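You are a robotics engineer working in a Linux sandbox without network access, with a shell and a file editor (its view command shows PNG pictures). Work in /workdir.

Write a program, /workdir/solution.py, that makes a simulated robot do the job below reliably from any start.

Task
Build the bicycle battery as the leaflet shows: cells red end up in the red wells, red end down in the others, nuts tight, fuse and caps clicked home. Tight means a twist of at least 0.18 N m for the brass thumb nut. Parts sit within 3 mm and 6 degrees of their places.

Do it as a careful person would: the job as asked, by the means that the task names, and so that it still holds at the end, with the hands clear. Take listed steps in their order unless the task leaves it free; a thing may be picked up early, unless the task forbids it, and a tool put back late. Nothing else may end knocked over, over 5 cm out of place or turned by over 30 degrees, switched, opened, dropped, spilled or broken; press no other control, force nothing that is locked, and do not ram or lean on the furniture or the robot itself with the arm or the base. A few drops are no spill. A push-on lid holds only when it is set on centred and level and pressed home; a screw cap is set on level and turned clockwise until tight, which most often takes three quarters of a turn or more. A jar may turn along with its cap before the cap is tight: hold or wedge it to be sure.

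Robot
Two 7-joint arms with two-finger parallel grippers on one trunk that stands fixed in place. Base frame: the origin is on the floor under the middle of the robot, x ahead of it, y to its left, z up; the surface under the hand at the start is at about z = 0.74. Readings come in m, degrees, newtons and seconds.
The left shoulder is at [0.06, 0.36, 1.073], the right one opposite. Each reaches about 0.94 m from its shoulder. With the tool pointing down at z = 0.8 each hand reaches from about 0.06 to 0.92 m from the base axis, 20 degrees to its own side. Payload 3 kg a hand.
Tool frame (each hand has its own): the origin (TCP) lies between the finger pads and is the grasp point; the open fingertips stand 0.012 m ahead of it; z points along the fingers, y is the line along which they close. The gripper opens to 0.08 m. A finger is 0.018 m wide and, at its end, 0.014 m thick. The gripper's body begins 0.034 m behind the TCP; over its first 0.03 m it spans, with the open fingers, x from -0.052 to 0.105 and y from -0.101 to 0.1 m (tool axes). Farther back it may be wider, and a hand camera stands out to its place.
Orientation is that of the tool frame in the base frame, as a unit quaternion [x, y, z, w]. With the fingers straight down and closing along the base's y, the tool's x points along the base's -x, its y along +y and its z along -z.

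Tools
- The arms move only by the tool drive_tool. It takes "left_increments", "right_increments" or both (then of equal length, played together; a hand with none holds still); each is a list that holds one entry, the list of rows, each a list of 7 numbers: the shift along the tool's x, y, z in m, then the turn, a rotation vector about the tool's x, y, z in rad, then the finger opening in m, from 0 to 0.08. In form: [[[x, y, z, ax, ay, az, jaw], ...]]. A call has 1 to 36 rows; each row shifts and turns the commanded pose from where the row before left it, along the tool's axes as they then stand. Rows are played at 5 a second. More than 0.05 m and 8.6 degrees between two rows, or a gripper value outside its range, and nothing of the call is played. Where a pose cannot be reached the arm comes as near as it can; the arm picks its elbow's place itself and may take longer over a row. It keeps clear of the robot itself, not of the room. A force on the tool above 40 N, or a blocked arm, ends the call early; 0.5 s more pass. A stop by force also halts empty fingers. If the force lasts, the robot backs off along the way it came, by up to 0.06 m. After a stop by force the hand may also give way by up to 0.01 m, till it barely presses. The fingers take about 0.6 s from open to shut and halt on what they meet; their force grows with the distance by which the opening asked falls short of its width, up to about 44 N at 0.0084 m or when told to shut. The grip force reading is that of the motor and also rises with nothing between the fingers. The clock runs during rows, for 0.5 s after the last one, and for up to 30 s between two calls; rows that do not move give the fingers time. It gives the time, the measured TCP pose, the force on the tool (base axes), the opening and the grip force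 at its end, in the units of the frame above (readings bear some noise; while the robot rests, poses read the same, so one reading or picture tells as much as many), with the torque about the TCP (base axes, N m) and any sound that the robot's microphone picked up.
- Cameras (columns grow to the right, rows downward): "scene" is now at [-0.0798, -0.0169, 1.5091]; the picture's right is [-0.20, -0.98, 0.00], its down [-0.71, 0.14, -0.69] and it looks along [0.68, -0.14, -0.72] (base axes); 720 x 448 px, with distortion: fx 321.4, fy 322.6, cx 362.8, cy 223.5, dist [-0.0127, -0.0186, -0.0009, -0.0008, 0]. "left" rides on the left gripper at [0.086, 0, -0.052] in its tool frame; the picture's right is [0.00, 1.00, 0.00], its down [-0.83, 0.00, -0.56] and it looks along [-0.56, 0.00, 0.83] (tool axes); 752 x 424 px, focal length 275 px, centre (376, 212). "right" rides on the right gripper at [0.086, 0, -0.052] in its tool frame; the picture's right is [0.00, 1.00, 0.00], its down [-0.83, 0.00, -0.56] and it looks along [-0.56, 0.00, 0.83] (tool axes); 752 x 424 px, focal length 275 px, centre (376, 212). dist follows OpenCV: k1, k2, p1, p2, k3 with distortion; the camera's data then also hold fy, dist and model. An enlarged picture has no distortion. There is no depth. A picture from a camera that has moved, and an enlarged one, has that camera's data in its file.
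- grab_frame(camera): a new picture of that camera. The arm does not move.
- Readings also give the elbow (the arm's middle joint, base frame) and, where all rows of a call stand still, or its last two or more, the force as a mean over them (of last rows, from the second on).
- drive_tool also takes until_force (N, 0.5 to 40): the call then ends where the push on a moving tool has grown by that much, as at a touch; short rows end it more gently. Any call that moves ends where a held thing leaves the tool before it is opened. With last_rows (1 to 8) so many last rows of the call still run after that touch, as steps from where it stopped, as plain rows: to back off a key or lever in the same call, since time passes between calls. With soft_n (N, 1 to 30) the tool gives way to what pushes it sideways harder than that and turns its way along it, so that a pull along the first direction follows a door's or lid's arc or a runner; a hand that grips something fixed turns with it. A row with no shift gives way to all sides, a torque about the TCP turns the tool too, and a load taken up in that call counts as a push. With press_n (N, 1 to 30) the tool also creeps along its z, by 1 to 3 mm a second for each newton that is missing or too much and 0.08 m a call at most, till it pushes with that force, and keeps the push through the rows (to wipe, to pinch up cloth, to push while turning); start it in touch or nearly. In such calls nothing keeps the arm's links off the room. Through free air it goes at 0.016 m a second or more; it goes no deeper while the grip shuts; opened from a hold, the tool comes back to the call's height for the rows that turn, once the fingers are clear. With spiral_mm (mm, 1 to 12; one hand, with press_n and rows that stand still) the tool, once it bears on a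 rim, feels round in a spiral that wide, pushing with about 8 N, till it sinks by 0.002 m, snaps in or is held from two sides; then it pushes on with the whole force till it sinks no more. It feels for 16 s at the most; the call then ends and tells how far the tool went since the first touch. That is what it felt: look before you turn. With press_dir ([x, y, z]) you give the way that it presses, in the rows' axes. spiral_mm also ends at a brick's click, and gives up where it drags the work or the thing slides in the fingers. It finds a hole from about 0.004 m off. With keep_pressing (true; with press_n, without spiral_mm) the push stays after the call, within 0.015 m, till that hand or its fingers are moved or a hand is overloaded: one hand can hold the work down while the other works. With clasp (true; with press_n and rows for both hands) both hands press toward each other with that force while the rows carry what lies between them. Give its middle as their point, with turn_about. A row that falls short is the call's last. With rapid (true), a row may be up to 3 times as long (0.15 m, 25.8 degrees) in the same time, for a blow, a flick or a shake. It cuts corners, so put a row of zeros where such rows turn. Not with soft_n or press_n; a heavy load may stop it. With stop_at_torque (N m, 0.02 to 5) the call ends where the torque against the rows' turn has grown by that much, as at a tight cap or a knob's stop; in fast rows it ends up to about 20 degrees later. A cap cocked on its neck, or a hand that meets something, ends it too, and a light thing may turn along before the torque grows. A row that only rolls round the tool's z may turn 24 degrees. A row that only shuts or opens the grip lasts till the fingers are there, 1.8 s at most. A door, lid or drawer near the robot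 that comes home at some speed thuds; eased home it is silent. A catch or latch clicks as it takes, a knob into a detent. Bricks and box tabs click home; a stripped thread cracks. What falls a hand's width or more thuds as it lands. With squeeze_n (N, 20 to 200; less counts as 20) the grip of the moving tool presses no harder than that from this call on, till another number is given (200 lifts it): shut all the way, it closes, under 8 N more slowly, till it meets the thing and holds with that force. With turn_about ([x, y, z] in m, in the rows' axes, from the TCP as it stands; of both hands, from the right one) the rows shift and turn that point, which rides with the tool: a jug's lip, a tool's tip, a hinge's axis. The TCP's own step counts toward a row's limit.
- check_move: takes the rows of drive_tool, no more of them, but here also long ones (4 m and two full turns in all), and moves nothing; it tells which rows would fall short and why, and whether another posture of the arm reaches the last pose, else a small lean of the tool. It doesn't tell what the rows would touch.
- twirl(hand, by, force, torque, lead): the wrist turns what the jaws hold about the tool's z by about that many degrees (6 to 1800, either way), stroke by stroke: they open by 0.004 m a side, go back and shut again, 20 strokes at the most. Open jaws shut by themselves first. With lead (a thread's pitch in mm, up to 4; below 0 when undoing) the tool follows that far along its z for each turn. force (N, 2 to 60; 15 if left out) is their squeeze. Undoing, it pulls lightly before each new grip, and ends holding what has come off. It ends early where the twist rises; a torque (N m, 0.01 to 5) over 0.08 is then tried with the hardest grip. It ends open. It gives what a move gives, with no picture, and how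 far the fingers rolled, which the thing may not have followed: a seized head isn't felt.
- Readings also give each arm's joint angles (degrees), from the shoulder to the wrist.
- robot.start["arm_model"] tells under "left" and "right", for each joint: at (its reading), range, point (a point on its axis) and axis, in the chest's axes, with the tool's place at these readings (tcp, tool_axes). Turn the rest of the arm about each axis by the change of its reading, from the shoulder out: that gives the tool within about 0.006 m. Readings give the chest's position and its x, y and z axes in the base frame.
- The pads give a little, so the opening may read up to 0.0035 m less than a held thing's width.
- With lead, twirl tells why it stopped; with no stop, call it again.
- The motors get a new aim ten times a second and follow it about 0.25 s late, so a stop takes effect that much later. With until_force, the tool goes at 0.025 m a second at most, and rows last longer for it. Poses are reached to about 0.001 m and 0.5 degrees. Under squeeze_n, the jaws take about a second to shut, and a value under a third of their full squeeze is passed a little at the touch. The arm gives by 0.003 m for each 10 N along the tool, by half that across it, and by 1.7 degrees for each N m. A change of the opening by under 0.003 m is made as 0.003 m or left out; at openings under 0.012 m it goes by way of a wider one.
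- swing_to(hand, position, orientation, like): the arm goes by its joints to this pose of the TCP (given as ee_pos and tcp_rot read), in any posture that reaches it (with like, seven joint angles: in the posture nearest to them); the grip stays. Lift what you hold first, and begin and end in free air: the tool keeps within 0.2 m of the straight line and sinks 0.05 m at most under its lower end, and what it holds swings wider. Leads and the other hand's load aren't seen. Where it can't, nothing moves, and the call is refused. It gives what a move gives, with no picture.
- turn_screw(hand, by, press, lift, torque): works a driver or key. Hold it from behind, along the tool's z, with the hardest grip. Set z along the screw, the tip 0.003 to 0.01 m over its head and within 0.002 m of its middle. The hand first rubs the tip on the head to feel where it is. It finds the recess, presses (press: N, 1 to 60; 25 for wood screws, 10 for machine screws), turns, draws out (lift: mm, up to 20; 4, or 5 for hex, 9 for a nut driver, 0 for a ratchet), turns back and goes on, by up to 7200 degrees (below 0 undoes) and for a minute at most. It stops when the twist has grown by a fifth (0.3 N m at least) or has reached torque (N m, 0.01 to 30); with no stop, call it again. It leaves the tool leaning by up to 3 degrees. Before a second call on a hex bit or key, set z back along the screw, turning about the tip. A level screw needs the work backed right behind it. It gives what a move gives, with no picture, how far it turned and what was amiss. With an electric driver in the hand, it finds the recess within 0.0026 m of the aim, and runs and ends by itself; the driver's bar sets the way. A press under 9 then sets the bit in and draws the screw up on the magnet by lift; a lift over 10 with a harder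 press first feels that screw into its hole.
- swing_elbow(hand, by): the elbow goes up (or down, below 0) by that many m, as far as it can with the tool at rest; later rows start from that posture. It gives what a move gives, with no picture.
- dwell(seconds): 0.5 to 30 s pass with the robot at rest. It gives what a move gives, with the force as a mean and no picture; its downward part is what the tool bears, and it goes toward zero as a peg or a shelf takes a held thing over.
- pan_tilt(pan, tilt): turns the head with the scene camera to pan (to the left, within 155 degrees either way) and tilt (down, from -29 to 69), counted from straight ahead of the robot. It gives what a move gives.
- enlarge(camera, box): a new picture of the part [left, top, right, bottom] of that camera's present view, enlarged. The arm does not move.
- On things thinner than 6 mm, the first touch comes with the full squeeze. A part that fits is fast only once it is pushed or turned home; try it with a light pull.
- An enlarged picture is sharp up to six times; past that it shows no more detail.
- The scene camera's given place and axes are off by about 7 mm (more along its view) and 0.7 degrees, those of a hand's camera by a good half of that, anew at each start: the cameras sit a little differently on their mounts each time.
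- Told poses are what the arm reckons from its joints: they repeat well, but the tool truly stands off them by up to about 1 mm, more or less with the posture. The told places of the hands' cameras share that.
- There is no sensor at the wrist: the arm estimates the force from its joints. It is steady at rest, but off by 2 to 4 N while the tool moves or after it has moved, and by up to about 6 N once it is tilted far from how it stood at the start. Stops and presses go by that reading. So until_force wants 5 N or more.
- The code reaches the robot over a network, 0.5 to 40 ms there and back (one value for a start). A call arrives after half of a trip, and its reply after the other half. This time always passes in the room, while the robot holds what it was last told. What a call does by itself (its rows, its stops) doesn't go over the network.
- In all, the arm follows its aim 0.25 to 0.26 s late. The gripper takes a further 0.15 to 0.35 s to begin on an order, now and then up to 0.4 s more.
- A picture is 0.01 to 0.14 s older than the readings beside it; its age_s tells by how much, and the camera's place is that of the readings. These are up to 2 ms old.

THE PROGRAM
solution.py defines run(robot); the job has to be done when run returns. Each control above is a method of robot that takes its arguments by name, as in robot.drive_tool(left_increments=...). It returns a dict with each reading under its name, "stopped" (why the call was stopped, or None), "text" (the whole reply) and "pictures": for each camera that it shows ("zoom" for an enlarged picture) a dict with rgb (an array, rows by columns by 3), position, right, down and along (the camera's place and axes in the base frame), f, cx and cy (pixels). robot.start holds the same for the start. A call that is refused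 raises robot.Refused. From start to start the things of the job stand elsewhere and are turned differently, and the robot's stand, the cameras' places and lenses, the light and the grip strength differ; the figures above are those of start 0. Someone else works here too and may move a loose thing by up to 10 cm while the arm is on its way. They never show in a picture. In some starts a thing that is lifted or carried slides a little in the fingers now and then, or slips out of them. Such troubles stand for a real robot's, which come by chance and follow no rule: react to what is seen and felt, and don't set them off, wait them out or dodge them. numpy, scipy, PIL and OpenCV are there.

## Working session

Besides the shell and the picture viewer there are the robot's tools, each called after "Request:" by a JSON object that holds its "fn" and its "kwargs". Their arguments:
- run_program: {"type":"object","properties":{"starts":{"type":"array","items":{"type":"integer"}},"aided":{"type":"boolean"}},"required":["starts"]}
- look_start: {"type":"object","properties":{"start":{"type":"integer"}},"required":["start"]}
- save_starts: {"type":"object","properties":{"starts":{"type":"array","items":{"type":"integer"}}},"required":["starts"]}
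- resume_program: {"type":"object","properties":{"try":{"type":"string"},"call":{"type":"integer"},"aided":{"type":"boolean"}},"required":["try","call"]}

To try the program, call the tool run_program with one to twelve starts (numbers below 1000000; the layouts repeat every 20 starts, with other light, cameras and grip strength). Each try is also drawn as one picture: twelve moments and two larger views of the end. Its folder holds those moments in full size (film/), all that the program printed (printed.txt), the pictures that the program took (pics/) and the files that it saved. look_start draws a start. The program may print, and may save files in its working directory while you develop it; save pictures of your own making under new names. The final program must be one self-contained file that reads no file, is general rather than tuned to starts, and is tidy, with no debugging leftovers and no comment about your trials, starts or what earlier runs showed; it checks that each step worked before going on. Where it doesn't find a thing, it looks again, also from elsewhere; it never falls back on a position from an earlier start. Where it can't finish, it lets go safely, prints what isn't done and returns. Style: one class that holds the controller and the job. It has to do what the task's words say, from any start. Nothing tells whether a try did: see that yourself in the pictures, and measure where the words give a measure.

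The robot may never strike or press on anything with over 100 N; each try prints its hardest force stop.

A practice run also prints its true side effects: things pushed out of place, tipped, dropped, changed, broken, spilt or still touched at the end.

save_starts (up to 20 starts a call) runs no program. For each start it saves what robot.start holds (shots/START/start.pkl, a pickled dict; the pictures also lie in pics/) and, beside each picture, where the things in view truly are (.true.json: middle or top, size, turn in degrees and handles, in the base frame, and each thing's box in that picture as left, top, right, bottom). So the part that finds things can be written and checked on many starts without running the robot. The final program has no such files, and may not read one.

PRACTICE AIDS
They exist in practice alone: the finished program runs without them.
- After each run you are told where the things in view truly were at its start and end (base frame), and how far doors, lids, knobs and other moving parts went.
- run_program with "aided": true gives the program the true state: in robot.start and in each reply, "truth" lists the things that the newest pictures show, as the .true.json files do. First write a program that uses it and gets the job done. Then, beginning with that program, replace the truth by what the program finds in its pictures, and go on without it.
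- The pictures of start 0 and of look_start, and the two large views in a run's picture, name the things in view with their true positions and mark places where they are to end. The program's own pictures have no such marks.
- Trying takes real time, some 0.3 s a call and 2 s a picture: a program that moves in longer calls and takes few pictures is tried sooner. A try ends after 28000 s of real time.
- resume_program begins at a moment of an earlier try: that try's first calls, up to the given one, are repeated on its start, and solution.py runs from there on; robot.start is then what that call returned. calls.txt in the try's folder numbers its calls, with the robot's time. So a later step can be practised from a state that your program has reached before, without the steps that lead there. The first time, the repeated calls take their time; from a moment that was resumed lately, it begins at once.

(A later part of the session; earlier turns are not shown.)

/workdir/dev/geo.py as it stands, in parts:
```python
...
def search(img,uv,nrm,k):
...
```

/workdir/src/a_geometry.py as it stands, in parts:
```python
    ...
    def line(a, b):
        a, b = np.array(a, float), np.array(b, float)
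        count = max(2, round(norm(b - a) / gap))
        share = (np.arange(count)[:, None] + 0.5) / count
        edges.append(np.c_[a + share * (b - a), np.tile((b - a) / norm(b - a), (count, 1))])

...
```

Request:
{"fn": "run_program", "kwargs": {"starts": [83,86,88,92], "aided": true}}

```text
start 83: the program ran to its end; ended at 653 s after 364 calls; force stops 1, the hardest at 123 N; side effects: none; picture: runs/025_start83/film.png
truly, at the start (base frame, m): battery base middle [0.684, 0.066, 0.801], turned -107.0 degrees; lithium cell middle [0.554, 0.273, 0.78], turned -107.0 degrees; lithium cell middle [0.595, 0.405, 0.78], turned -107.0 degrees; lithium cell middle [0.616, 0.302, 0.78], turned -107.0 degrees; lithium cell middle [0.582, 0.361, 0.78], turned -107.0 degrees; lithium cell middle [0.602, 0.259, 0.78], turned -107.0 degrees; lithium cell middle [0.643, 0.39, 0.78], turned -107.0 degrees; lithium cell middle [0.568, 0.317, 0.78], turned -107.0 degrees; lithium cell middle [0.589, 0.215, 0.78], turned -107.0 degrees; lithium cell middle [0.629, 0.346, 0.78], turned -107.0 degrees; lithium cell middle [0.541, 0.229, 0.78], turned -107.0 degrees; cell holder middle [0.494, 0.04, 0.761], turned -18.0 degrees; contact board middle [0.511, -0.2, 0.765], turned -90.0 degrees; battery cover middle [0.663, -0.176, 0.797], turned 101.0 degrees; spacer tube middle [0.414, 0.131, 0.758], turned 0.0 degrees; spacer tube middle [0.494, 0.489, 0.758], turned 111.0 degrees
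truly, at the end (base frame, m): battery base middle [0.685, 0.066, 0.801], turned -107.0 degrees; lithium cell middle [0.554, 0.273, 0.78], turned -107.0 degrees; lithium cell middle [0.595, 0.405, 0.78], turned -107.0 degrees; lithium cell middle [0.689, 0.038, 0.783], turned -109.0 degrees; lithium cell middle [0.581, 0.361, 0.78], turned -107.0 degrees; lithium cell middle [0.602, 0.259, 0.78], turned -107.0 degrees; lithium cell middle [0.633, 0.179, 0.751], turned 166.0 degrees; lithium cell middle [0.704, 0.086, 0.783], turned 146.0 degrees; lithium cell middle [0.589, 0.215, 0.78], turned -107.0 degrees; lithium cell middle [0.841, 0.28, 0.751], turned 169.0 degrees; lithium cell middle [0.68, 0.093, 0.783], turned -109.0 degrees; cell holder middle [0.493, 0.04, 0.761], turned -20.0 degrees; contact board middle [0.511, -0.2, 0.765], turned -90.0 degrees; battery cover middle [0.663, -0.176, 0.797], turned 101.0 degrees; spacer tube middle [0.612, 0.047, 0.747], turned 89.0 degrees; spacer tube middle [0.707, 0.136, 0.788], turned 34.0 degrees
 5.84 -8.01]
      fit#424 inspect v189 s=0.17 n=118 d=[-2.72  3.7   0.82] r=[-9.56 -1.46 -0.01]
      fit#425 inspect v189 s=0.16 n=90 d=[-0.74  2.25  7.39] r=[ 4.53 -0.41 -0.02]
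      fit#426 inspect v189 s=0.21 n=117 d=[-0.35  2.86 -3.02] r=[-2.13 -4.1   0.01]
      fit#427 inspect v189 s=0.23 n=132 d=[-2.11  4.21 10.6 ] r=[-0.24 -5.29 -7.01]
      fit#428 inspect v189 s=0.26 n=90 d=[-2.04  2.7   6.11] r=[ 2.06 -6.42  8.63]
      fit#429 inspect v189 s=0.17 n=122 d=[-5.45  0.71  8.23] r=[-13.04  -1.76   0.  ]
      fit#430 inspect v189 s=0.24 n=104 d=[-0.09  0.96 -1.61] r=[ 3.7  -1.37 -0.01]
      fit#431 inspect v189 s=0.21 n=123 d=[-1.05  4.78  9.37] r=[ 3.85 -4.83 -0.01]
      fit#432 inspect v189 s=0.20 n=127 d=[-1.31  3.36  7.99] r=[ 4.23 -2.48 -3.24]
      fit#433 inspect v189 s=0.28 n=117 d=[-4.59  3.81  9.21] r=[-5.7  -4.73  6.26]
      fit#434 inspect v189 s=0.09 n=116 d=[-0.43  0.54  0.29] r=[ 0.89  0.84 -0.02]
      fit#435 inspect v189 s=0.20 n=121 d=[-0.28  0.46  7.69] r=[5.69 0.49 0.01]
      fit#436 inspect v189 s=0.15 n=116 d=[-1.96  2.59  4.39] r=[-5.83  0.39  0.03]
      fit#437 inspect v189 s=0.27 n=124 d=[0.51 2.66 5.09] r=[10.52  0.69  0.82]
      fit#438 inspect v189 s=0.17 n=98 d=[1.79 2.5  4.11] r=[ 0.37 -0.62  0.83]
      fit#439 inspect v189 s=0.19 n=116 d=[-0.3   4.69  1.91] r=[-0.98  0.07  0.  ]
      fit#440 inspect v189 s=0.21 n=118 d=[-2.18  1.25  3.19] r=[-11.77   0.43   0.05]
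      fit#441 inspect v189 s=0.17 n=113 d=[ 1.16  2.14 -4.97] r=[4.87 1.35 0.06]
      fit#442 inspect v189 s=0.26 n=125 d=[-1.99  1.68  4.12] r=[10.55  0.85  0.98]
      fit#443 inspect v189 s=0.16 n=113 d=[-1.5   1.53  4.66] r=[ 3.02  0.41 -0.46]
      fit#444 inspect v189 s=0.19 n=116 d=[-3.47  3.97  2.24] r=[-0.79 -0.09  0.  ]
      fit#445 inspect v189 s=0.16 n=118 d=[-3.52  1.18  2.99] r=[ 2.45  0.69 -0.  ]
      fit#446 inspect v189 s=0.17 n=113 d=[-1.52  0.56 -4.65] r=[3.62 0.59 0.03]
      fit#447 inspect v189 s=0.21 n=123 d=[-0.79  1.37  3.8 ] r=[-5.8  -1.95 -2.55]
      fit#448 inspect v189 s=0.17 n=108 d=[-0.59  0.52 -1.99] r=[ 6.9  -0.18  0.29]
      fit#449 inspect v189 s=0.14 n=116 d=[-1.17  1.35 -1.16] r=[11.19  1.23 -0.04]
      fit#450 inspect v189 s=0.23 n=117 d=[-3.18 -0.14 -1.86] r=[2.07 0.08 0.  ]
spacer: it is not where it was seen
      >> ['stops so far: 1, the hardest at 123 N']
Not done: 1 x spacer, 4 x blue cell, 3 x red cell, 1 x holder, 1 x board, 1 x fuse, 1 x cover, 2 x nut, 2 x cap
[653s c364] END real 854s cpu 234s

start 86: the program ran to its end; ended at 1135 s after 607 calls; force stops 0; side effects: bp cell6 was dropped, not set down; bp board was dropped, not set down; bp cell7 was dropped, not set down; bp cell0 was dropped, not set down; picture: runs/025_start86/film.png
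truly, at the start (base frame, m): battery base middle [0.662, -0.037, 0.801], turned -14.0 degrees; lithium cell middle [0.694, 0.206, 0.78], turned -59.0 degrees; lithium cell middle [0.624, 0.325, 0.78], turned -59.0 degrees; lithium cell middle [0.714, 0.271, 0.78], turned -59.0 degrees; lithium cell middle [0.647, 0.285, 0.78], turned -59.0 degrees; lithium cell middle [0.737, 0.232, 0.78], turned -59.0 degrees; lithium cell middle [0.667, 0.35, 0.78], turned -59.0 degrees; lithium cell middle [0.671, 0.245, 0.78], turned -59.0 degrees; lithium cell middle [0.761, 0.192, 0.78], turned -59.0 degrees; lithium cell middle [0.69, 0.311, 0.78], turned -59.0 degrees; lithium cell middle [0.718, 0.166, 0.78], turned -59.0 degrees; cell holder middle [0.428, -0.134, 0.746], turned -90.0 degrees; contact board middle [0.487, -0.329, 0.762], turned 180.0 degrees; battery cover middle [0.842, -0.257, 0.797], turned -176.0 degrees; spacer tube middle [0.437, 0.406, 0.758], turned -101.0 degrees; spacer tube middle [0.524, 0.103, 0.758], turned 85.0 degrees
truly, at the end (base frame, m): battery base middle [0.662, -0.039, 0.801], turned -14.0 degrees; lithium cell middle [0.799, 0.017, 0.751], turned 166.0 degrees; lithium cell middle [0.624, 0.325, 0.78], turned -59.0 degrees; lithium cell middle [0.714, 0.271, 0.78], turned -59.0 degrees; lithium cell middle [0.647, 0.285, 0.78], turned -59.0 degrees; lithium cell middle [0.667, 0.35, 0.78], turned -59.0 degrees; lithium cell middle [0.521, 0.047, 0.751], turned -97.0 degrees; lithium cell middle [0.69, 0.311, 0.78], turned -59.0 degrees; cell holder middle [0.663, -0.039, 0.812], turned 166.0 degrees; contact board middle [0.662, -0.038, 0.826], turned 166.0 degrees; battery cover middle [0.842, -0.257, 0.797], turned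 -176.0 degrees; spacer tube middle [0.59, -0.02, 0.788], turned 164.0 degrees; spacer tube middle [0.734, -0.057, 0.788], turned -22.0 degrees; blade fuse middle [0.478, 0.005, 0.758], turned -74.0 degrees; brass thumb nut middle [0.561, 0.18, 0.746], turned -71.0 degrees; brass thumb nut middle [0.454, 0.081, 0.746], turned 101.0 degrees
08] r=[ 0.36  0.42 -2.24]
      play c587 dplay left ok=False {'until_force': 7} z=768.9 err=[ 0.74 -0.39 11.38] rot=[ 0.05 -0.07  0.4 ] F=[0.3, -1.6, -0.4] T=[0.19, -0.03, 0.11] jaw=31.0/0N stopped in row 6 (left hand): the force on the tool changed by as much as was asked; the c
fuse: something is in the way
[1107s c596]    swing left [31.3, 32.5, -34.3, 38.0, 26.2, 140.6, 13.4] -> [13.7, 29.3, 2.7, 39.8, 9.5, 137.7, 22.0]
[1113s c603] identify 7s missing {} base (array([662.84, -38.37]), -14.3)
      lea60(936,90) cov72(842,-258) red78(714,272) blu75(648,286) blu74(624,326) red73(691,312) blu70(667,351) blu90(520,47) red81(799,17) nut99(562,180) cap96(587,73) cap90(444,-267) nut87(454,81) fus83(481,12)
      fit#552 inspect v314 s=0.24 n=156 d=[-1.16 -3.44  0.5 ] r=[-0.01  1.92 -0.  ]
      fit#553 inspect v314 s=0.30 n=145 d=[-1.18 -0.56 -0.74] r=[ 0.    2.54 -0.  ]
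      fit#554 inspect v314 s=0.22 n=134 d=[-0.3  -0.2   0.11] r=[ -0.   -12.61  -0.  ]
      fit#555 inspect v314 s=0.22 n=134 d=[-0.56 -1.53  0.04] r=[-0.   -7.77 -0.  ]
      fit#556 inspect v314 s=0.18 n=122 d=[-2.47 -1.27  0.36] r=[ -0.   -10.56  -0.  ]
      fit#557 inspect v314 s=0.24 n=156 d=[1.83 1.74 0.46] r=[-0.01  1.82 -0.  ]
      fit#558 inspect v314 s=0.37 n=145 d=[-2.37 -4.2  -0.03] r=[-0.    2.61  0.01]
      fit#559 inspect v314 s=0.26 n=144 d=[-0.52  1.89 -0.05] r=[ 0.    1.44 -0.  ]
      fit#560 inspect v314 s=0.21 n=156 d=[ 0.13 -2.69  0.09] r=[ 0.   -2.91 -0.  ]
      fit#561 inspect v314 s=0.14 n=144 d=[-0.27 -2.57 -0.07] r=[0. 7. 0.]
      fit#562 inspect v314 s=0.18 n=133 d=[-1.68  0.29  0.07] r=[ -0.   -13.65   0.  ]
      fit#563 inspect v314 s=0.13 n=145 d=[-1.37 -0.29  0.1 ] r=[ 0.    9.54 -0.  ]
      fit#564 inspect v314 s=0.23 n=123 d=[-1.58  0.58 -0.07] r=[-0.   -7.39  0.  ]
      fit#565 inspect v314 s=0.17 n=122 d=[2.29 0.97 0.36] r=[ -0.   -10.52  -0.  ]
      fit#566 inspect v314 s=0.26 n=135 d=[-2.39 -1.63  0.33] r=[-0.    2.79 -0.  ]
      fit#567 inspect v314 s=0.32 n=135 d=[ 0.65 -3.05 -0.09] r=[0.   3.36 0.  ]
      fit#568 inspect v314 s=0.48 n=145 d=[ 1.4  -0.06  1.09] r=[-0.01  1.55 -0.01]
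      fit#569 inspect v314 s=0.48 n=145 d=[-4.6  -1.67  1.09] r=[-0.01  1.56 -0.01]
      fit#570 inspect v314 s=0.40 n=134 d=[ 3.72 -0.9  -0.02] r=[0.01 1.75 0.  ]
      fit#571 inspect v314 s=0.98 n=140 d=[-0.97  5.49 12.91] r=[-2.59  0.4  -0.33]
Not done: 1 x fuse, 4 x blue cell, 3 x red cell, 1 x cover, 2 x nut, 2 x cap
[1135s c607] END real 1313s cpu 399s

start 88: the program ran to its end; ended at 1459 s after 679 calls; force stops 3, the hardest at 138 N; side effects: none; picture: runs/025_start88/film.png
truly, at the start (base frame, m): battery base middle [0.739, 0.034, 0.801], turned -84.0 degrees; lithium cell middle [0.633, 0.21, 0.78], turned -82.0 degrees; lithium cell middle [0.614, 0.347, 0.78], turned -82.0 degrees; lithium cell middle [0.677, 0.263, 0.78], turned -82.0 degrees; lithium cell middle [0.621, 0.301, 0.78], turned -82.0 degrees; lithium cell middle [0.683, 0.217, 0.78], turned -82.0 degrees; lithium cell middle [0.664, 0.354, 0.78], turned -82.0 degrees; lithium cell middle [0.627, 0.256, 0.78], turned -82.0 degrees; lithium cell middle [0.689, 0.172, 0.78], turned -82.0 degrees; lithium cell middle [0.67, 0.308, 0.78], turned -82.0 degrees; lithium cell middle [0.64, 0.165, 0.78], turned -82.0 degrees; cell holder middle [0.529, -0.25, 0.763], turned -90.0 degrees; contact board middle [0.591, 0.003, 0.758], turned -148.0 degrees; battery cover middle [0.84, -0.32, 0.797], turned -4.0 degrees; spacer tube middle [0.613, 0.454, 0.758], turned 97.0 degrees; spacer tube middle [0.445, -0.029, 0.758], turned 87.0 degrees
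truly, at the end (base frame, m): battery base middle [0.739, 0.034, 0.801], turned -84.0 degrees; lithium cell middle [0.695, 0.042, 0.751], turned 11.0 degrees; lithium cell middle [0.614, 0.347, 0.78], turned -82.0 degrees; lithium cell middle [0.753, 0.01, 0.783], turned -107.0 degrees; lithium cell middle [0.621, 0.301, 0.78], turned -82.0 degrees; lithium cell middle [0.749, 0.06, 0.783], turned -76.0 degrees; lithium cell middle [0.664, 0.354, 0.78], turned -82.0 degrees; lithium cell middle [0.66, 0.103, 0.751], turned -84.0 degrees; lithium cell middle [0.729, 0.008, 0.783], turned -40.0 degrees; lithium cell middle [0.67, 0.308, 0.78], turned -82.0 degrees; lithium cell middle [0.752, 0.035, 0.783], turned -91.0 degrees; cell holder middle [0.529, -0.25, 0.763], turned -90.0 degrees; contact board middle [0.587, 0.003, 0.758], turned -147.0 degrees; battery cover middle [0.84, -0.32, 0.797], turned -4.0 degrees; spacer tube middle [0.633, 0.352, 0.767], turned 7.0 degrees; spacer tube middle [0.746, -0.04, 0.788], turned 92.0 degrees
sing {'cover': 1} base (array([737.73,  33.6 ]), -84.4)
      lea50(949,21) boa97(586,2) hol43(535,-247) red81(671,309) blu66(621,302) blu61(664,355) blu52(617,349) blu46(752,34) red88(659,104) red66(694,40) nut99(512,142) fus99(449,-280) nut97(555,223) cap93(579,94) cap93(431,-141) spa59(850,628)
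      >> ['stops so far: 2, the hardest at 138 N']
      >> ['stops so far: 2, the hardest at 138 N']
      >> ['stops so far: 2, the hardest at 138 N']
[1354s c649] identify 19s missing {'cover': 1} base (array([737.73,  33.6 ]), -84.4)
      lea50(949,21) boa97(586,2) hol81(529,-249) red81(670,309) blu67(664,355) blu66(621,302) blu57(615,349) blu53(753,33) red90(659,104) red69(694,40) nut99(512,142) fus99(449,-280) nut97(555,223) cap94(430,-141) cap93(579,94) spa59(850,628)
      >> ['stops so far: 2, the hardest at 138 N']
      >> ['stops so far: 2, the hardest at 138 N']
      >> ['stops so far: 2, the hardest at 138 N']
[1383s c662] identify 26s missing {'cover': 1} base (array([737.73,  33.6 ]), -84.4)
      lea50(949,21) boa97(586,2) hol81(529,-249) red81(670,309) blu67(664,355) blu66(621,302) blu57(615,347) blu53(753,33) red90(659,104) red69(694,40) nut99(512,142) cap99(430,-141) fus99(449,-280) nut97(555,223) cap95(579,93) spa59(850,628)
      >> ['stops so far: 2, the hardest at 138 N']
      >> ['stops so far: 2, the hardest at 138 N']
      >> ['stops so far: 2, the hardest at 138 N']
[1415s c675] identify 36s missing {'cover': 1} base (array([737.73,  33.6 ]), -84.4)
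      lea50(949,21) boa97(586,2) hol85(531,-246) red81(670,309) blu80(621,300) blu73(664,353) blu66(615,346) blu53(753,33) red90(659,104) red69(694,40) nut99(512,142) cap99(430,-141) fus99(449,-280) nut97(555,223) cap95(579,93) spa59(850,628)
      >> ['stops so far: 3, the hardest at 138 N']
      play c676 dplay left ok=False {} z=940.4 err=[-45.7  -26.83  40.55] rot=[ 18.59  -2.53 -18.33] F=[1.9, -0.2, 2.0] T=[-0.16, 0.37, 0.34] jaw=27.6/0N stopped in row 24 (left hand): the force on the tool passed its limit at 102 N (the readin
spacer: the left arm didn't get there
      >> ['stops so far: 3, the hardest at 138 N']
      >> ['stops so far: 3, the hardest at 138 N']
[1453s c678]    swing left [-27.7, 34.4, 7.8, 96.3, -46.1, 10.1, -133.8] -> [-8.4, 34.3, -12.1, 99.6, -12.3, 5.0, -157.7]
      >> ['stops so far: 3, the hardest at 138 N']
Not done: 1 x spacer, 4 x blue cell, 3 x red cell, 1 x holder, 1 x board, 1 x fuse, 1 x cover, 2 x nut, 2 x cap
[1459s c679] END real 1976s cpu 950s

start 92: the program ran to its end; ended at 1032 s after 578 calls; force stops 0; side effects: none; picture: runs/025_start92/film.png
truly, at the start (base frame, m): battery base middle [0.586, -0.131, 0.801], turned 49.0 degrees; lithium cell middle [0.611, 0.129, 0.78], turned -112.0 degrees; lithium cell middle [0.662, 0.258, 0.78], turned -112.0 degrees; lithium cell middle [0.674, 0.154, 0.78], turned -112.0 degrees; lithium cell middle [0.645, 0.215, 0.78], turned -112.0 degrees; lithium cell middle [0.657, 0.111, 0.78], turned -112.0 degrees; lithium cell middle [0.708, 0.239, 0.78], turned -112.0 degrees; lithium cell middle [0.628, 0.172, 0.78], turned -112.0 degrees; lithium cell middle [0.64, 0.068, 0.78], turned -112.0 degrees; lithium cell middle [0.691, 0.196, 0.78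], turned -112.0 degrees; lithium cell middle [0.594, 0.087, 0.78], turned -112.0 degrees; cell holder middle [0.402, -0.378, 0.746], turned 96.0 degrees; contact board middle [0.561, -0.35, 0.765], turned -90.0 degrees; battery cover middle [0.653, -0.425, 0.797], turned -86.0 degrees; spacer tube middle [0.476, -0.06, 0.758], turned 99.0 degrees; spacer tube middle [0.433, 0.144, 0.758], turned -49.0 degrees
truly, at the end (base frame, m): battery base middle [0.586, -0.13, 0.801], turned 50.0 degrees; lithium cell middle [0.595, -0.138, 0.783], turned -140.0 degrees; lithium cell middle [0.662, 0.258, 0.78], turned -112.0 degrees; lithium cell middle [0.674, 0.154, 0.78], turned -112.0 degrees; lithium cell middle [0.645, 0.215, 0.78], turned -112.0 degrees; lithium cell middle [0.559, -0.143, 0.784], turned -142.0 degrees; lithium cell middle [0.708, 0.239, 0.78], turned -112.0 degrees; lithium cell middle [0.628, 0.172, 0.78], turned -110.0 degrees; lithium cell middle [0.575, -0.125, 0.802], turned -118.0 degrees; lithium cell middle [0.727, -0.077, 0.751], turned 67.0 degrees; lithium cell middle [0.612, -0.12, 0.783], turned -152.0 degrees; cell holder middle [0.458, -0.037, 0.746], turned -135.0 degrees; contact board middle [0.56, -0.349, 0.765], turned -90.0 degrees; battery cover middle [0.653, -0.425, 0.797], turned -86.0 degrees; spacer tube middle [0.633, -0.073, 0.788], turned -167.0 degrees; spacer tube middle [0.537, -0.186, 0.788], turned 26.0 degrees
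=[-0.21  0.18 -0.04] r=[-0.24 -0.09 -0.  ]
      play c551 dplay right ok=True {'until_force': 7} z=780.0 err=[-0.34  0.2   0.13] rot=[ 0.09 -0.05  0.06] F=[-0.3, 0.0, 0.4] T=[0.13, -0.02, 0.05] jaw=62.9/0N None
[987s c551] GRASP holder right at [ 516.75 -269.87  769.12] tilt 8 slant 8 grip [25.   0.  13.5] q [ 20.  24. -11. 142. -10.  10.  68.]
      play c552 dplay right ok=True {'squeeze_n': 30} z=780.0 err=[0. 0. 0.] rot=[ 0. -0. -0.] F=[-0.3, -0.1, 0.5] T=[0.14, -0.02, 0.05] jaw=51.5/28N None
      fit#165 grasp v272 s=0.93 n=380 d=[-0.53  0.08 -0.14] r=[ 0.   -0.06 -0.11]
[991s c554] INSERT holder [0. 0.] cost 3.4 lift 0.1 slant 0 held [25.09 -0.25  0.27]
      fit#166 measure_load v273 s=0.41 n=380 d=[-0.17  0.06  0.05] r=[ 0.06 -0.08 -0.22]
      fit#167 measure_load v273 s=0.95 n=367 d=[ 0.23  0.24 -3.43] r=[ 0.02 -3.78 -0.05]
      fit#168 locate_battery v274 s=0.82 n=392 d=[ 0.66 -0.91 -0.2 ] r=[0.01 0.01 0.17]
      fit#169 locate_battery v274 s=0.88 n=233 d=[ 0.02  0.04 -0.11] r=[ 0.01  0.   -0.05]
      play c560 dplay right ok=True {'until_force': 10} z=881.0 err=[ 0.67 -0.38 -0.52] rot=[ 0.06 -0.05  0.01] F=[-1.7, 0.3, -0.1] T=[0.23, -0.31, 0.15] jaw=51.5/28N None
      play c563 dplay right ok=False {'until_force': 7} z=851.2 err=[ 0.37 -0.38 21.08] rot=[ 0.06 -0.05  0.01] F=[-1.6, 1.3, -0.4] T=[-0.18, -0.3, 0.14] jaw=51.5/27N stopped in row 11 (right hand): the force on the tool changed by as much as was asked; the
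      play c568 dplay right ok=False {'until_force': 7} z=850.9 err=[ 0.07 -0.08 20.78] rot=[-0.03  0.16  0.01] F=[0.3, 0.6, 0.7] T=[-0.02, -0.01, 0.17] jaw=51.5/28N stopped in row 4 (right hand): the force on the tool changed by as much as was asked; the 
      play c571 dplay right ok=False {'until_force': 7} z=850.9 err=[ 0.37  0.22 20.78] rot=[-0.29  0.16 -0.1 ] F=[-0.4, 0.7, 0.0] T=[-0.08, 0.11, 0.15] jaw=51.5/28N stopped in row 4 (right hand): the force on the tool changed by as much as was asked; the 
holder: it didn't go in
[1013s c571] SET DOWN holder
      play c574 dplay right ok=True {'until_force': 10} z=766.9 err=[ 0.45 -1.   -0.62] rot=[-0.   -0.15  0.04] F=[-0.4, 2.8, 0.1] T=[-0.32, -0.16, 0.21] jaw=51.5/28N None
      play c575 dplay right ok=True {'until_force': 6} z=755.8 err=[0.75 0.   1.28] rot=[ 0.25 -0.17  0.05] F=[-1.3, 1.9, 4.2] T=[0.04, -0.32, 0.28] jaw=51.5/29N None
Not done: 1 x holder, 4 x blue cell, 3 x red cell, 1 x board, 1 x fuse, 1 x cover, 2 x nut, 2 x cap
[1032s c578] END real 1288s cpu 354s
```

```bash
cd /workdir && python3 - <<'E'
import re
s=open('dev/br').read()
s=s.replace("""            d=[float(x) for x in m[5].split()]
""","""            d=[float(x) for x in m[5].split()]
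            if m[2]=='inspect':
                k=re.search(r' I(\\d+):(\\d+)(x\\d+)?$',line); v=round(float(m[3])*100)
                if k: line=line[:k.start()]+(f" I{m[1]}:{v}" if v>int(k[2]) else f" I{k[1]}:{k[2]}")+f"x{int((k[3] or 'x1')[1:])+1}"
                else: line+=f" I{m[1]}:{v}"
                continue
""")
s=s.replace("""        if l.startswith('      >>'): line""","""        if 'stops so far' in l and 'heard' not in l: continue
        if l.startswith('      >>'): line""")
s=s.replace("""line+=' STOP['+l.split()[2]+' '+re.search(r'z=[\\d.]+',l)[0]+']'""","""line+=' STOP['+l.split()[1]+' '+re.search(r'z=[\\d.]+',l)[0]+(' '+re.search(r'\\d+ N',l)[0] if 'limit' in l else '')+']'""")
open('dev/br','w').write(s)
E
dev/br 025_start83 | cut -c1-420
```

```text
== /workdir/runs/025_start83/printed.txt
[11s c16] identify 16s missing {} base (array([682.93,  66.95]), -107.0)
     C0:89(1.2) C1:90(4.0) C2:93(3.2) C3:91(0.9) C4:93(1.0) C5:87(0.2) C6:87(0.0) C7:93(0.0) C8:91(0.0) C9:90(0.0) C10:70(0.0) C11:87(0.0) C12:91(4.1) C13:90(3.0) C14:83(3.3) C15:96(3.2) C16:94(3.2) C17:90(0.1) C18:90(0.0) C19:91(0.0) C20:93(0.0) C21:81(0.0) C22:92(0.0) C23:95(0.0)
[59s c37] identify 16s missing {} base (array([685.24,  66.6 ]), -107.0)
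[59s c37] calibrated {'left': array([ 89.93,   1.43, -53.99,  -0.53,  -0.16,  -0.08]), 'right': array([ 87.64,   1.88, -53.55,  -0.33,  -0.65,  -0.44])}
     I24:81x7 <l sl0> G31:64(0.2) <in 2.8> ['heard: thud']
[93s c47] DROPPED red cell near [645.91 240.01 953.92]
red cell: it slipped (test)
[101s c60] identify 16s missing {} base (array([683.9 ,  66.21]), -107.1)
[156s c84] DONE red cell 1  SWING I32:82x7 <l sl0> G39:63(0.3) <in 1.5> M40:84(0.1) L41:91(0.5) L42:91(0.0) L43:90(0.3) L44:91(0.1) H45:96(z0.8) H46:55(z-0.5)
     SWING I47:84x2 <l sl0> G49:66(0.4) ['heard: thud']
[175s c95] DROPPED red cell near [615.3  302.3  935.38]
red cell: it slipped (test)
[183s c108] identify 15s missing {} base (array([684.68,  67.2 ]), -107.0)
[236s c132] DONE red cell 2  SWING I50:84x7 <l sl0> G57:62(0.5) <in 1.4> M58:72(0.1) M59:85(1.0) L60:94(1.3) L61:94(0.0) L62:92(0.6) L63:93(0.1) H64:92(z0.8) H65:59(z-0.1)
     I66:87x2 <l sl1> G68:76(0.5) <in 14.2> SWING ['heard: thud']
[255s c144] DROPPED blue cell near [656.03 308.47 990.98]
blue cell: it slipped (test)
[263s c157] identify 16s missing {} base (array([685.31,  66.79]), -107.0)
[311s c177] DONE blue cell 3  SWING I69:87x2 <r sl0> G71:73(0.3) <in 12.5> M72:79(0.1) M73:88(0.7) M74:75(4.7) M75:67(3.5) M76:54(2.9) M77:51(7.1) M78:64(1.7) M79:39(3.1) M80:52(2.1) M81:47(1.9) M82:42(5.7) L83:90(1.5) L84:94(0.1) L85:84(0.7) L86:86(0.1) H87:97(z0.7) H88:53(z-2.9)
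     I89:98x2 <r sl0> G91:99(0.9) <in 22.5> ['heard: thud']
[329s c188] DROPPED spacer near [555.95  52.81 923.66]
spacer: it slipped (test)
[342s c202] identify 14s missing {} base (array([686.16,  66.22]), -107.0)
[390s c224] DONE spacer 4  I92:97x2 <l sl0> G94:96(0.6) <in 22.0> M95:90(0.1) L96:88(1.5) L97:90(0.1) L98:86(0.1) L99:86(0.0) H100:93(z1.1) H101:30(z1.6)
     I103:95x3 <r sl0> G105:100(0.5)
[414s c236] DROPPED spacer near [598.7   44.7  841.11]
spacer: it slipped (test)
[428s c251] identify 11s missing {} base (array([684.96,  67.1 ]), -107.1)
     I106:87
spacer: no hand can take it
[455s c267] identify 12s missing {} base (array([684.45,  67.33]), -107.0)
     I107:84
spacer: no hand can take it
[482s c283] identify 12s missing {} base (array([684.82,  67.3 ]), -108.5)
     SWING I149:35x114
spacer: it is not where it was seen
[516s c301] identify 11s missing {} base (array([684.07,  67.08]), -107.1)
     I222:87
spacer: no hand can take it
[544s c317] identify 11s missing {} base (array([685.92,  66.41]), -107.1)
     I236:33x114
spacer: it is not where it was seen
[574s c333] identify 12s missing {'spacer': 1} base (array([685.41,  67.09]), -107.2)
[594s c346] identify 21s missing {} base (array([685.41,  67.09]), -107.2)
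     STOP[c347 z=918.0 123 N]
spacer: the left arm didn't get there
[630s c360] identify 10s missing {} base (array([684.95,  66.4 ]), -107.0)
     I408:28x114
spacer: it is not where it was seen
Not done: 1 x spacer, 4 x blue cell, 3 x red cell, 1 x holder, 1 x board, 1 x fuse, 1 x cover, 2 x nut, 2 x cap
[653s c364] END real 854s cpu 234s
```

View /workdir/runs/025_start83/film.png

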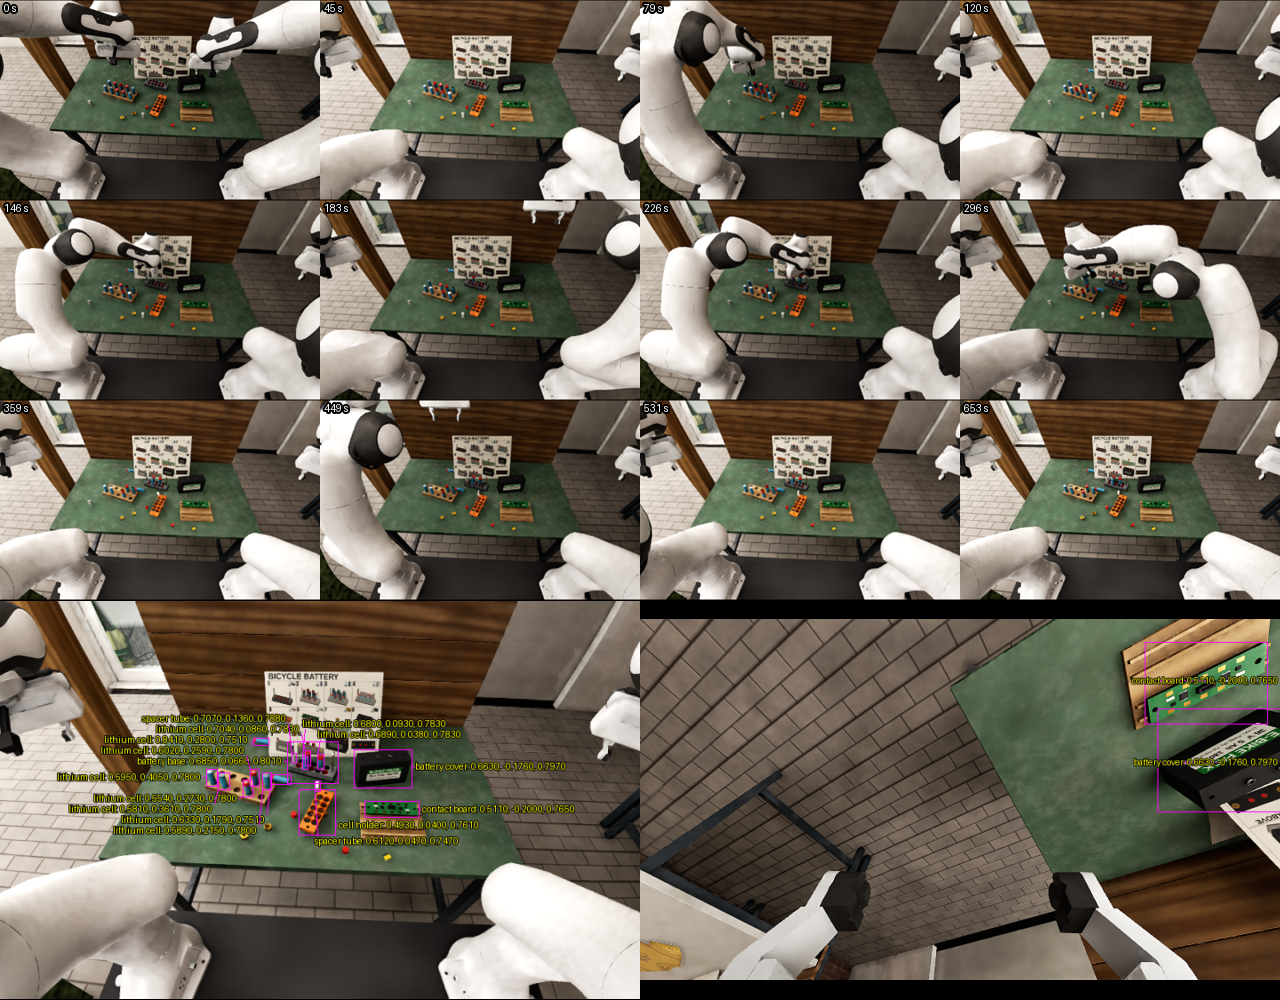

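```bash
cd /workdir && grep -A2 "c346\] identify" runs/025_start83/printed.txt | cut -c1-400; grep -B1 -A1 "passed its limit" runs/025_start8[38]/printed.txt | cut -c1-520; grep -A1 "identify" runs/025_start83/printed.txt | grep -o "spa[0-9]*([0-9,-]*)" | tr '\n' ' '; echo; dev/br 025_start88 | cut -c1-330
```

```text
[594s c346] identify 21s missing {} base (array([685.41,  67.09]), -107.2)
      lea64(859,45) boa100(512,-198) hol90(493,42) cov87(665,-173) red86(556,275) blu80(589,215) red76(602,259) blu66(580,368) blu59(596,408) blu85(634,181) red64(843,284) cap96(483,116) nut95(429,190) cap93(360,-49) fus92(345,-173) nut92(395,258) spa53(747,676)
      >> ['stops so far: 1, the hardest at 123 N']
runs/025_start83/printed.txt-      >> ['stops so far: 1, the hardest at 123 N']
runs/025_start83/printed.txt:      play c347 dplay left ok=False {} z=918.0 err=[ -6.31 -46.29  20.  ] rot=[-0.54  1.73  1.47] F=[-0.5, -2.7, 4.6] T=[0.27, 0.13, -0.07] jaw=28.5/0N stopped in row 14 (left hand): the force on the tool passed its limit at 123 N (the readin
runs/025_start83/printed.txt-spacer: the left arm didn't get there
--
runs/025_start88/printed.txt-      >> ['stops so far: 1, the hardest at 138 N']
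runs/025_start88/printed.txt:      play c514 dplay left ok=False {} z=936.1 err=[-43.25 -26.84  36.25] rot=[ 17.65  -2.77 -17.49] F=[1.5, -0.2, 2.0] T=[0.02, 0.42, 0.35] jaw=28.0/0N stopped in row 25 (left hand): the force on the tool passed its limit at 138 N (the readin
runs/025_start88/printed.txt-spacer: the left arm didn't get there
--
runs/025_start88/printed.txt-      >> ['stops so far: 2, the hardest at 138 N']
runs/025_start88/printed.txt:      play c619 dplay left ok=False {} z=940.7 err=[-45.31 -25.03  40.85] rot=[ 18.9   -2.41 -18.27] F=[2.7, -0.1, 2.1] T=[0.06, 0.5, 0.33] jaw=28.0/0N stopped in row 24 (left hand): the force on the tool passed its limit at 116 N (the readin
runs/025_start88/printed.txt-spacer: the left arm didn't get there
--
runs/025_start88/printed.txt-      >> ['stops so far: 3, the hardest at 138 N']
runs/025_start88/printed.txt:      play c676 dplay left ok=False {} z=940.4 err=[-45.7  -26.83  40.55] rot=[ 18.59  -2.53 -18.33] F=[1.9, -0.2, 2.0] T=[-0.16, 0.37, 0.34] jaw=27.6/0N stopped in row 24 (left hand): the force on the tool passed its limit at 102 N (the readin
runs/025_start88/printed.txt-spacer: the left arm didn't get there
spa88(494,488) spa87(414,132) spa90(415,132) spa90(495,490) spa90(494,490) spa90(413,132) spa91(414,132) spa81(494,490) spa88(494,490) spa84(413,134) spa86(496,490) spa94(600,46) spa92(611,51) spa92(612,52) spa64(642,390) spa90(612,50) spa64(655,425) spa53(747,676) spa63(644,391) 
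== /workdir/runs/025_start88/printed.txt
[11s c16] identify 16s missing {'leaflet': 1} base (array([732.51,  29.36]), -84.5)
[35s c29] identify 30s missing {} base (array([732.51,  29.36]), -84.5)
     C0:86(5.1) C1:44(3.8) C2:49(7.0) C3:90(5.5) C4:42(3.2) C5:40(5.3) C6:91(4.7) C7:44(2.4) C8:90(5.0) C9:31(2.3) C10:87(4.8) C11:89(0.2) C12:89(0.0) C13:87(0.0) C14:89(0.0) C15:95(0.0) C16:89(0.0) C17:89(0.0) C18:90(2.3) C19:90(2.5) C20:91(2.2) C21:98(1.8) C22:97(2.0) C23:92(0.2) C24:92(0.0) C25:90(0.0) C26:88(0.0) C27:90(0.0)
[97s c50] identify 29s missing {} base (array([737.85,  32.67]), -84.4)
[97s c50] calibrated {'left': array([ 84.92,   2.58, -58.41,  -0.07,   0.01,  -0.24]), 'right': array([ 88.08,   0.42, -54.02,   0.02,   0.32,   0.04])}
     SWING I30:86x2 <l sl0> G32:68(0.2) <in 1.5> ['heard: thud']
[152s c64] DROPPED red cell near [701.54 119.68 953.94]
red cell: it slipped (test)
[160s c77] identify 11s missing {} base (array([738.3 ,  33.25]), -84.5)
[206s c99] DONE red cell 1  I33:80x2 <l sl0> G35:73(0.1) <in 1.3> M36:92(0.1) L37:93(1.0) L38:93(0.1) L39:92(0.4) L40:93(0.0) H41:91(z1.3) H42:59(z-2.0)
     I44:84x2 <l sl0> G45:72(0.3) <in 2.9> ['heard: thud']
[222s c109] DROPPED red cell near [699.55 115.61 953.89]
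red cell: it slipped (test)
[231s c122] identify 12s missing {} base (array([737.67,  33.42]), -84.4)
[281s c146] DONE red cell 2  SWING I46:80x2 <l sl0> G48:70(0.4) <in 3.4> M49:94(0.1) L50:94(1.5) L51:96(0.1) L52:81(0.7) L53:85(0.1) H54:96(z0.7) H55:48(z-0.8)
     I56:87x2 <l sl0> G58:77(0.5) <in 14.7> M59:93(0.1) L60:89(0.2) L61:90(0.1) L62:85(0.3) L63:87(0.1)
[305s c161] DROPPED blue cell near [751.98  35.05 842.69]
blue cell: it slipped (test)
[315s c175] identify 12s missing {} base (array([737.58,  33.07]), -84.5)
     SWING I64:88x7 <l sl0> G71:77(0.3) <in 14.9> M72:93(0.1) L73:89(1.3) L74:91(0.1) STOP[c190 z=886.2]
blue cell: something is in the way
[362s c198] identify 4s missing {'leaflet': 1, 'blue cell': 2} base (array([739.2 ,  33.78]), -84.5)
[368s c204] identify 11s missing {'leaflet': 1, 'red cell': 1} base (array([738.7 ,  34.18]), -84.3)
[380s c210] identify 21s missing {'leaflet': 1} base (array([738.7 ,  34.18]), -84.3)
[404s c216] identify 27s missing {} base (array([739.83,  35.09]), -84.5)
[455s c230] DONE blue cell 3  <in 15.0> M75:80(0.2) M76:95(1.0) L77:89(1.1) L78:91(0.1) L79:91(0.3) L80:94(0.0) H81:100(z0.6) H82:64(z-4.9)
[464s c243] identify 12s missing {'cover': 1} base (array([738.45,  33.1 ]), -84.5)
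[484s c256] identify 29s missing {'cover': 1} base (array([738.45,  33.1 ]), -84.5)
[521s c269] identify 41s missing {'cover': 1} base (array([738.45,  33.1 ]), -84.5)
[557s c282] identify 50s missing {'cover': 1} base (array([738.45,  33.1 ]), -84.5)
     I83:96x2 <l sl0> G85:99(0.1)
[603s c291] DROPPED spacer near [445.   -28.9  846.12]
spacer: it slipped (test)
[613s c305] identify 10s missing {} base (array([738.  ,  32.67]), -84.5)
[655s c327] DONE spacer 4  I86:98x2 <r sl0> G88:99(0.2) <in 21.9> M89:99(0.0) L90:88(1.3) L91:90(0.1) L92:88(0.3) L93:90(0.1) H94:98(z1.4) H95:17(z-1.3)
     I96:98x2 <l sl0> G98:100(0.1) <in 21.9> ['heard: thud']
[676s c338] DROPPED spacer near [651.91 338.84 924.36]
spacer: it slipped (test)
[685s c351] identify 10s missing {'cover': 1} base (array([736.99,  33.75]), -84.4)
[704s c364] identify 22s missing {'cover': 1} base (array([736.99,  33.75]), -84.4)
[734s c377] identify 38s missing {'cover': 1} base (array([736.99,  33.75]), -84.4)
[771s c390] identify 54s missing {'cover': 1} base (array([736.99,  33.75]), -84.4)
     I190:77x120
spacer: it is not where it was seen
[826s c409] identify 10s missing {'cover': 1} base (array([738.3 ,  32.64]), -84.5)
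     SWING
[848s c424] identify 22s missing {'cover': 1} base (array([738.3 ,  32.64]), -84.5)
     SWING
[881s c439] identify 36s missing {'cover': 1} base (array([738.3 ,  32.64]), -84.5)
[918s c452] identify 54s missing {'cover': 1} base (array([738.3 ,  32.64]), -84.5)
     I245:89x32 <l sl44>
spacer: the jaws didn't take it
[975s c474] identify 10s missing {'cover': 1} base (array([738.06,  33.59]), -84.4)
[994s c487] identify 18s missing {'cover': 1} base (array([738.06,  33.59]), -84.4)
[1020s c500] identify 31s missing {'cover': 1} base (array([738.06,  33.59]), -84.4)
[1056s c513] identify 54s missing {'cover': 1} base (array([738.06,  33.59]), -84.4)
     STOP[c514 z=936.1 138 N]
spacer: the left arm didn't get there
     SWING SWING
[1110s c531] identify 10s missing {'spacer': 1} base (array([738.19,  32.61]), -84.5)
[1128s c544] identify 21s missing {} base (array([738.18,  32.61]), -84.5)
     I277:79x120
spacer: it is not where it was seen
[1174s c563] identify 10s missing {} base (array([737.43,  33.07]), -84.4)
spacer: no hand can take it
[1198s c577] identify 10s missing {'cover': 1} base (array([738.33,  32.8 ]), -84.5)
[1216s c590] identify 21s missing {'cover': 1} base (array([738.33,  32.8 ]), -84.5)
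[1244s c603] identify 29s missing {'cover': 1} base (array([738.33,  32.8 ]), -84.5)
     SWING
[1281s c618] identify 38s missing {'cover': 1} base (array([738.33,  32.8 ]), -84.5)
     STOP[c619 z=940.7 116 N]
spacer: the left arm didn't get there
     SWING SWING
[1335s c636] identify 10s missing {'cover': 1} base (array([737.73,  33.6 ]), -84.4)
[1354s c649] identify 19s missing {'cover': 1} base (array([737.73,  33.6 ]), -84.4)
[1383s c662] identify 26s missing {'cover': 1} base (array([737.73,  33.6 ]), -84.4)
[1415s c675] identify 36s missing {'cover': 1} base (array([737.73,  33.6 ]), -84.4)
     STOP[c676 z=940.4 102 N]
spacer: the left arm didn't get there
     SWING
Not done: 1 x spacer, 4 x blue cell, 3 x red cell, 1 x holder, 1 x board, 1 x fuse, 1 x cover, 2 x nut, 2 x cap
[1459s c679] END real 1976s cpu 950s
```

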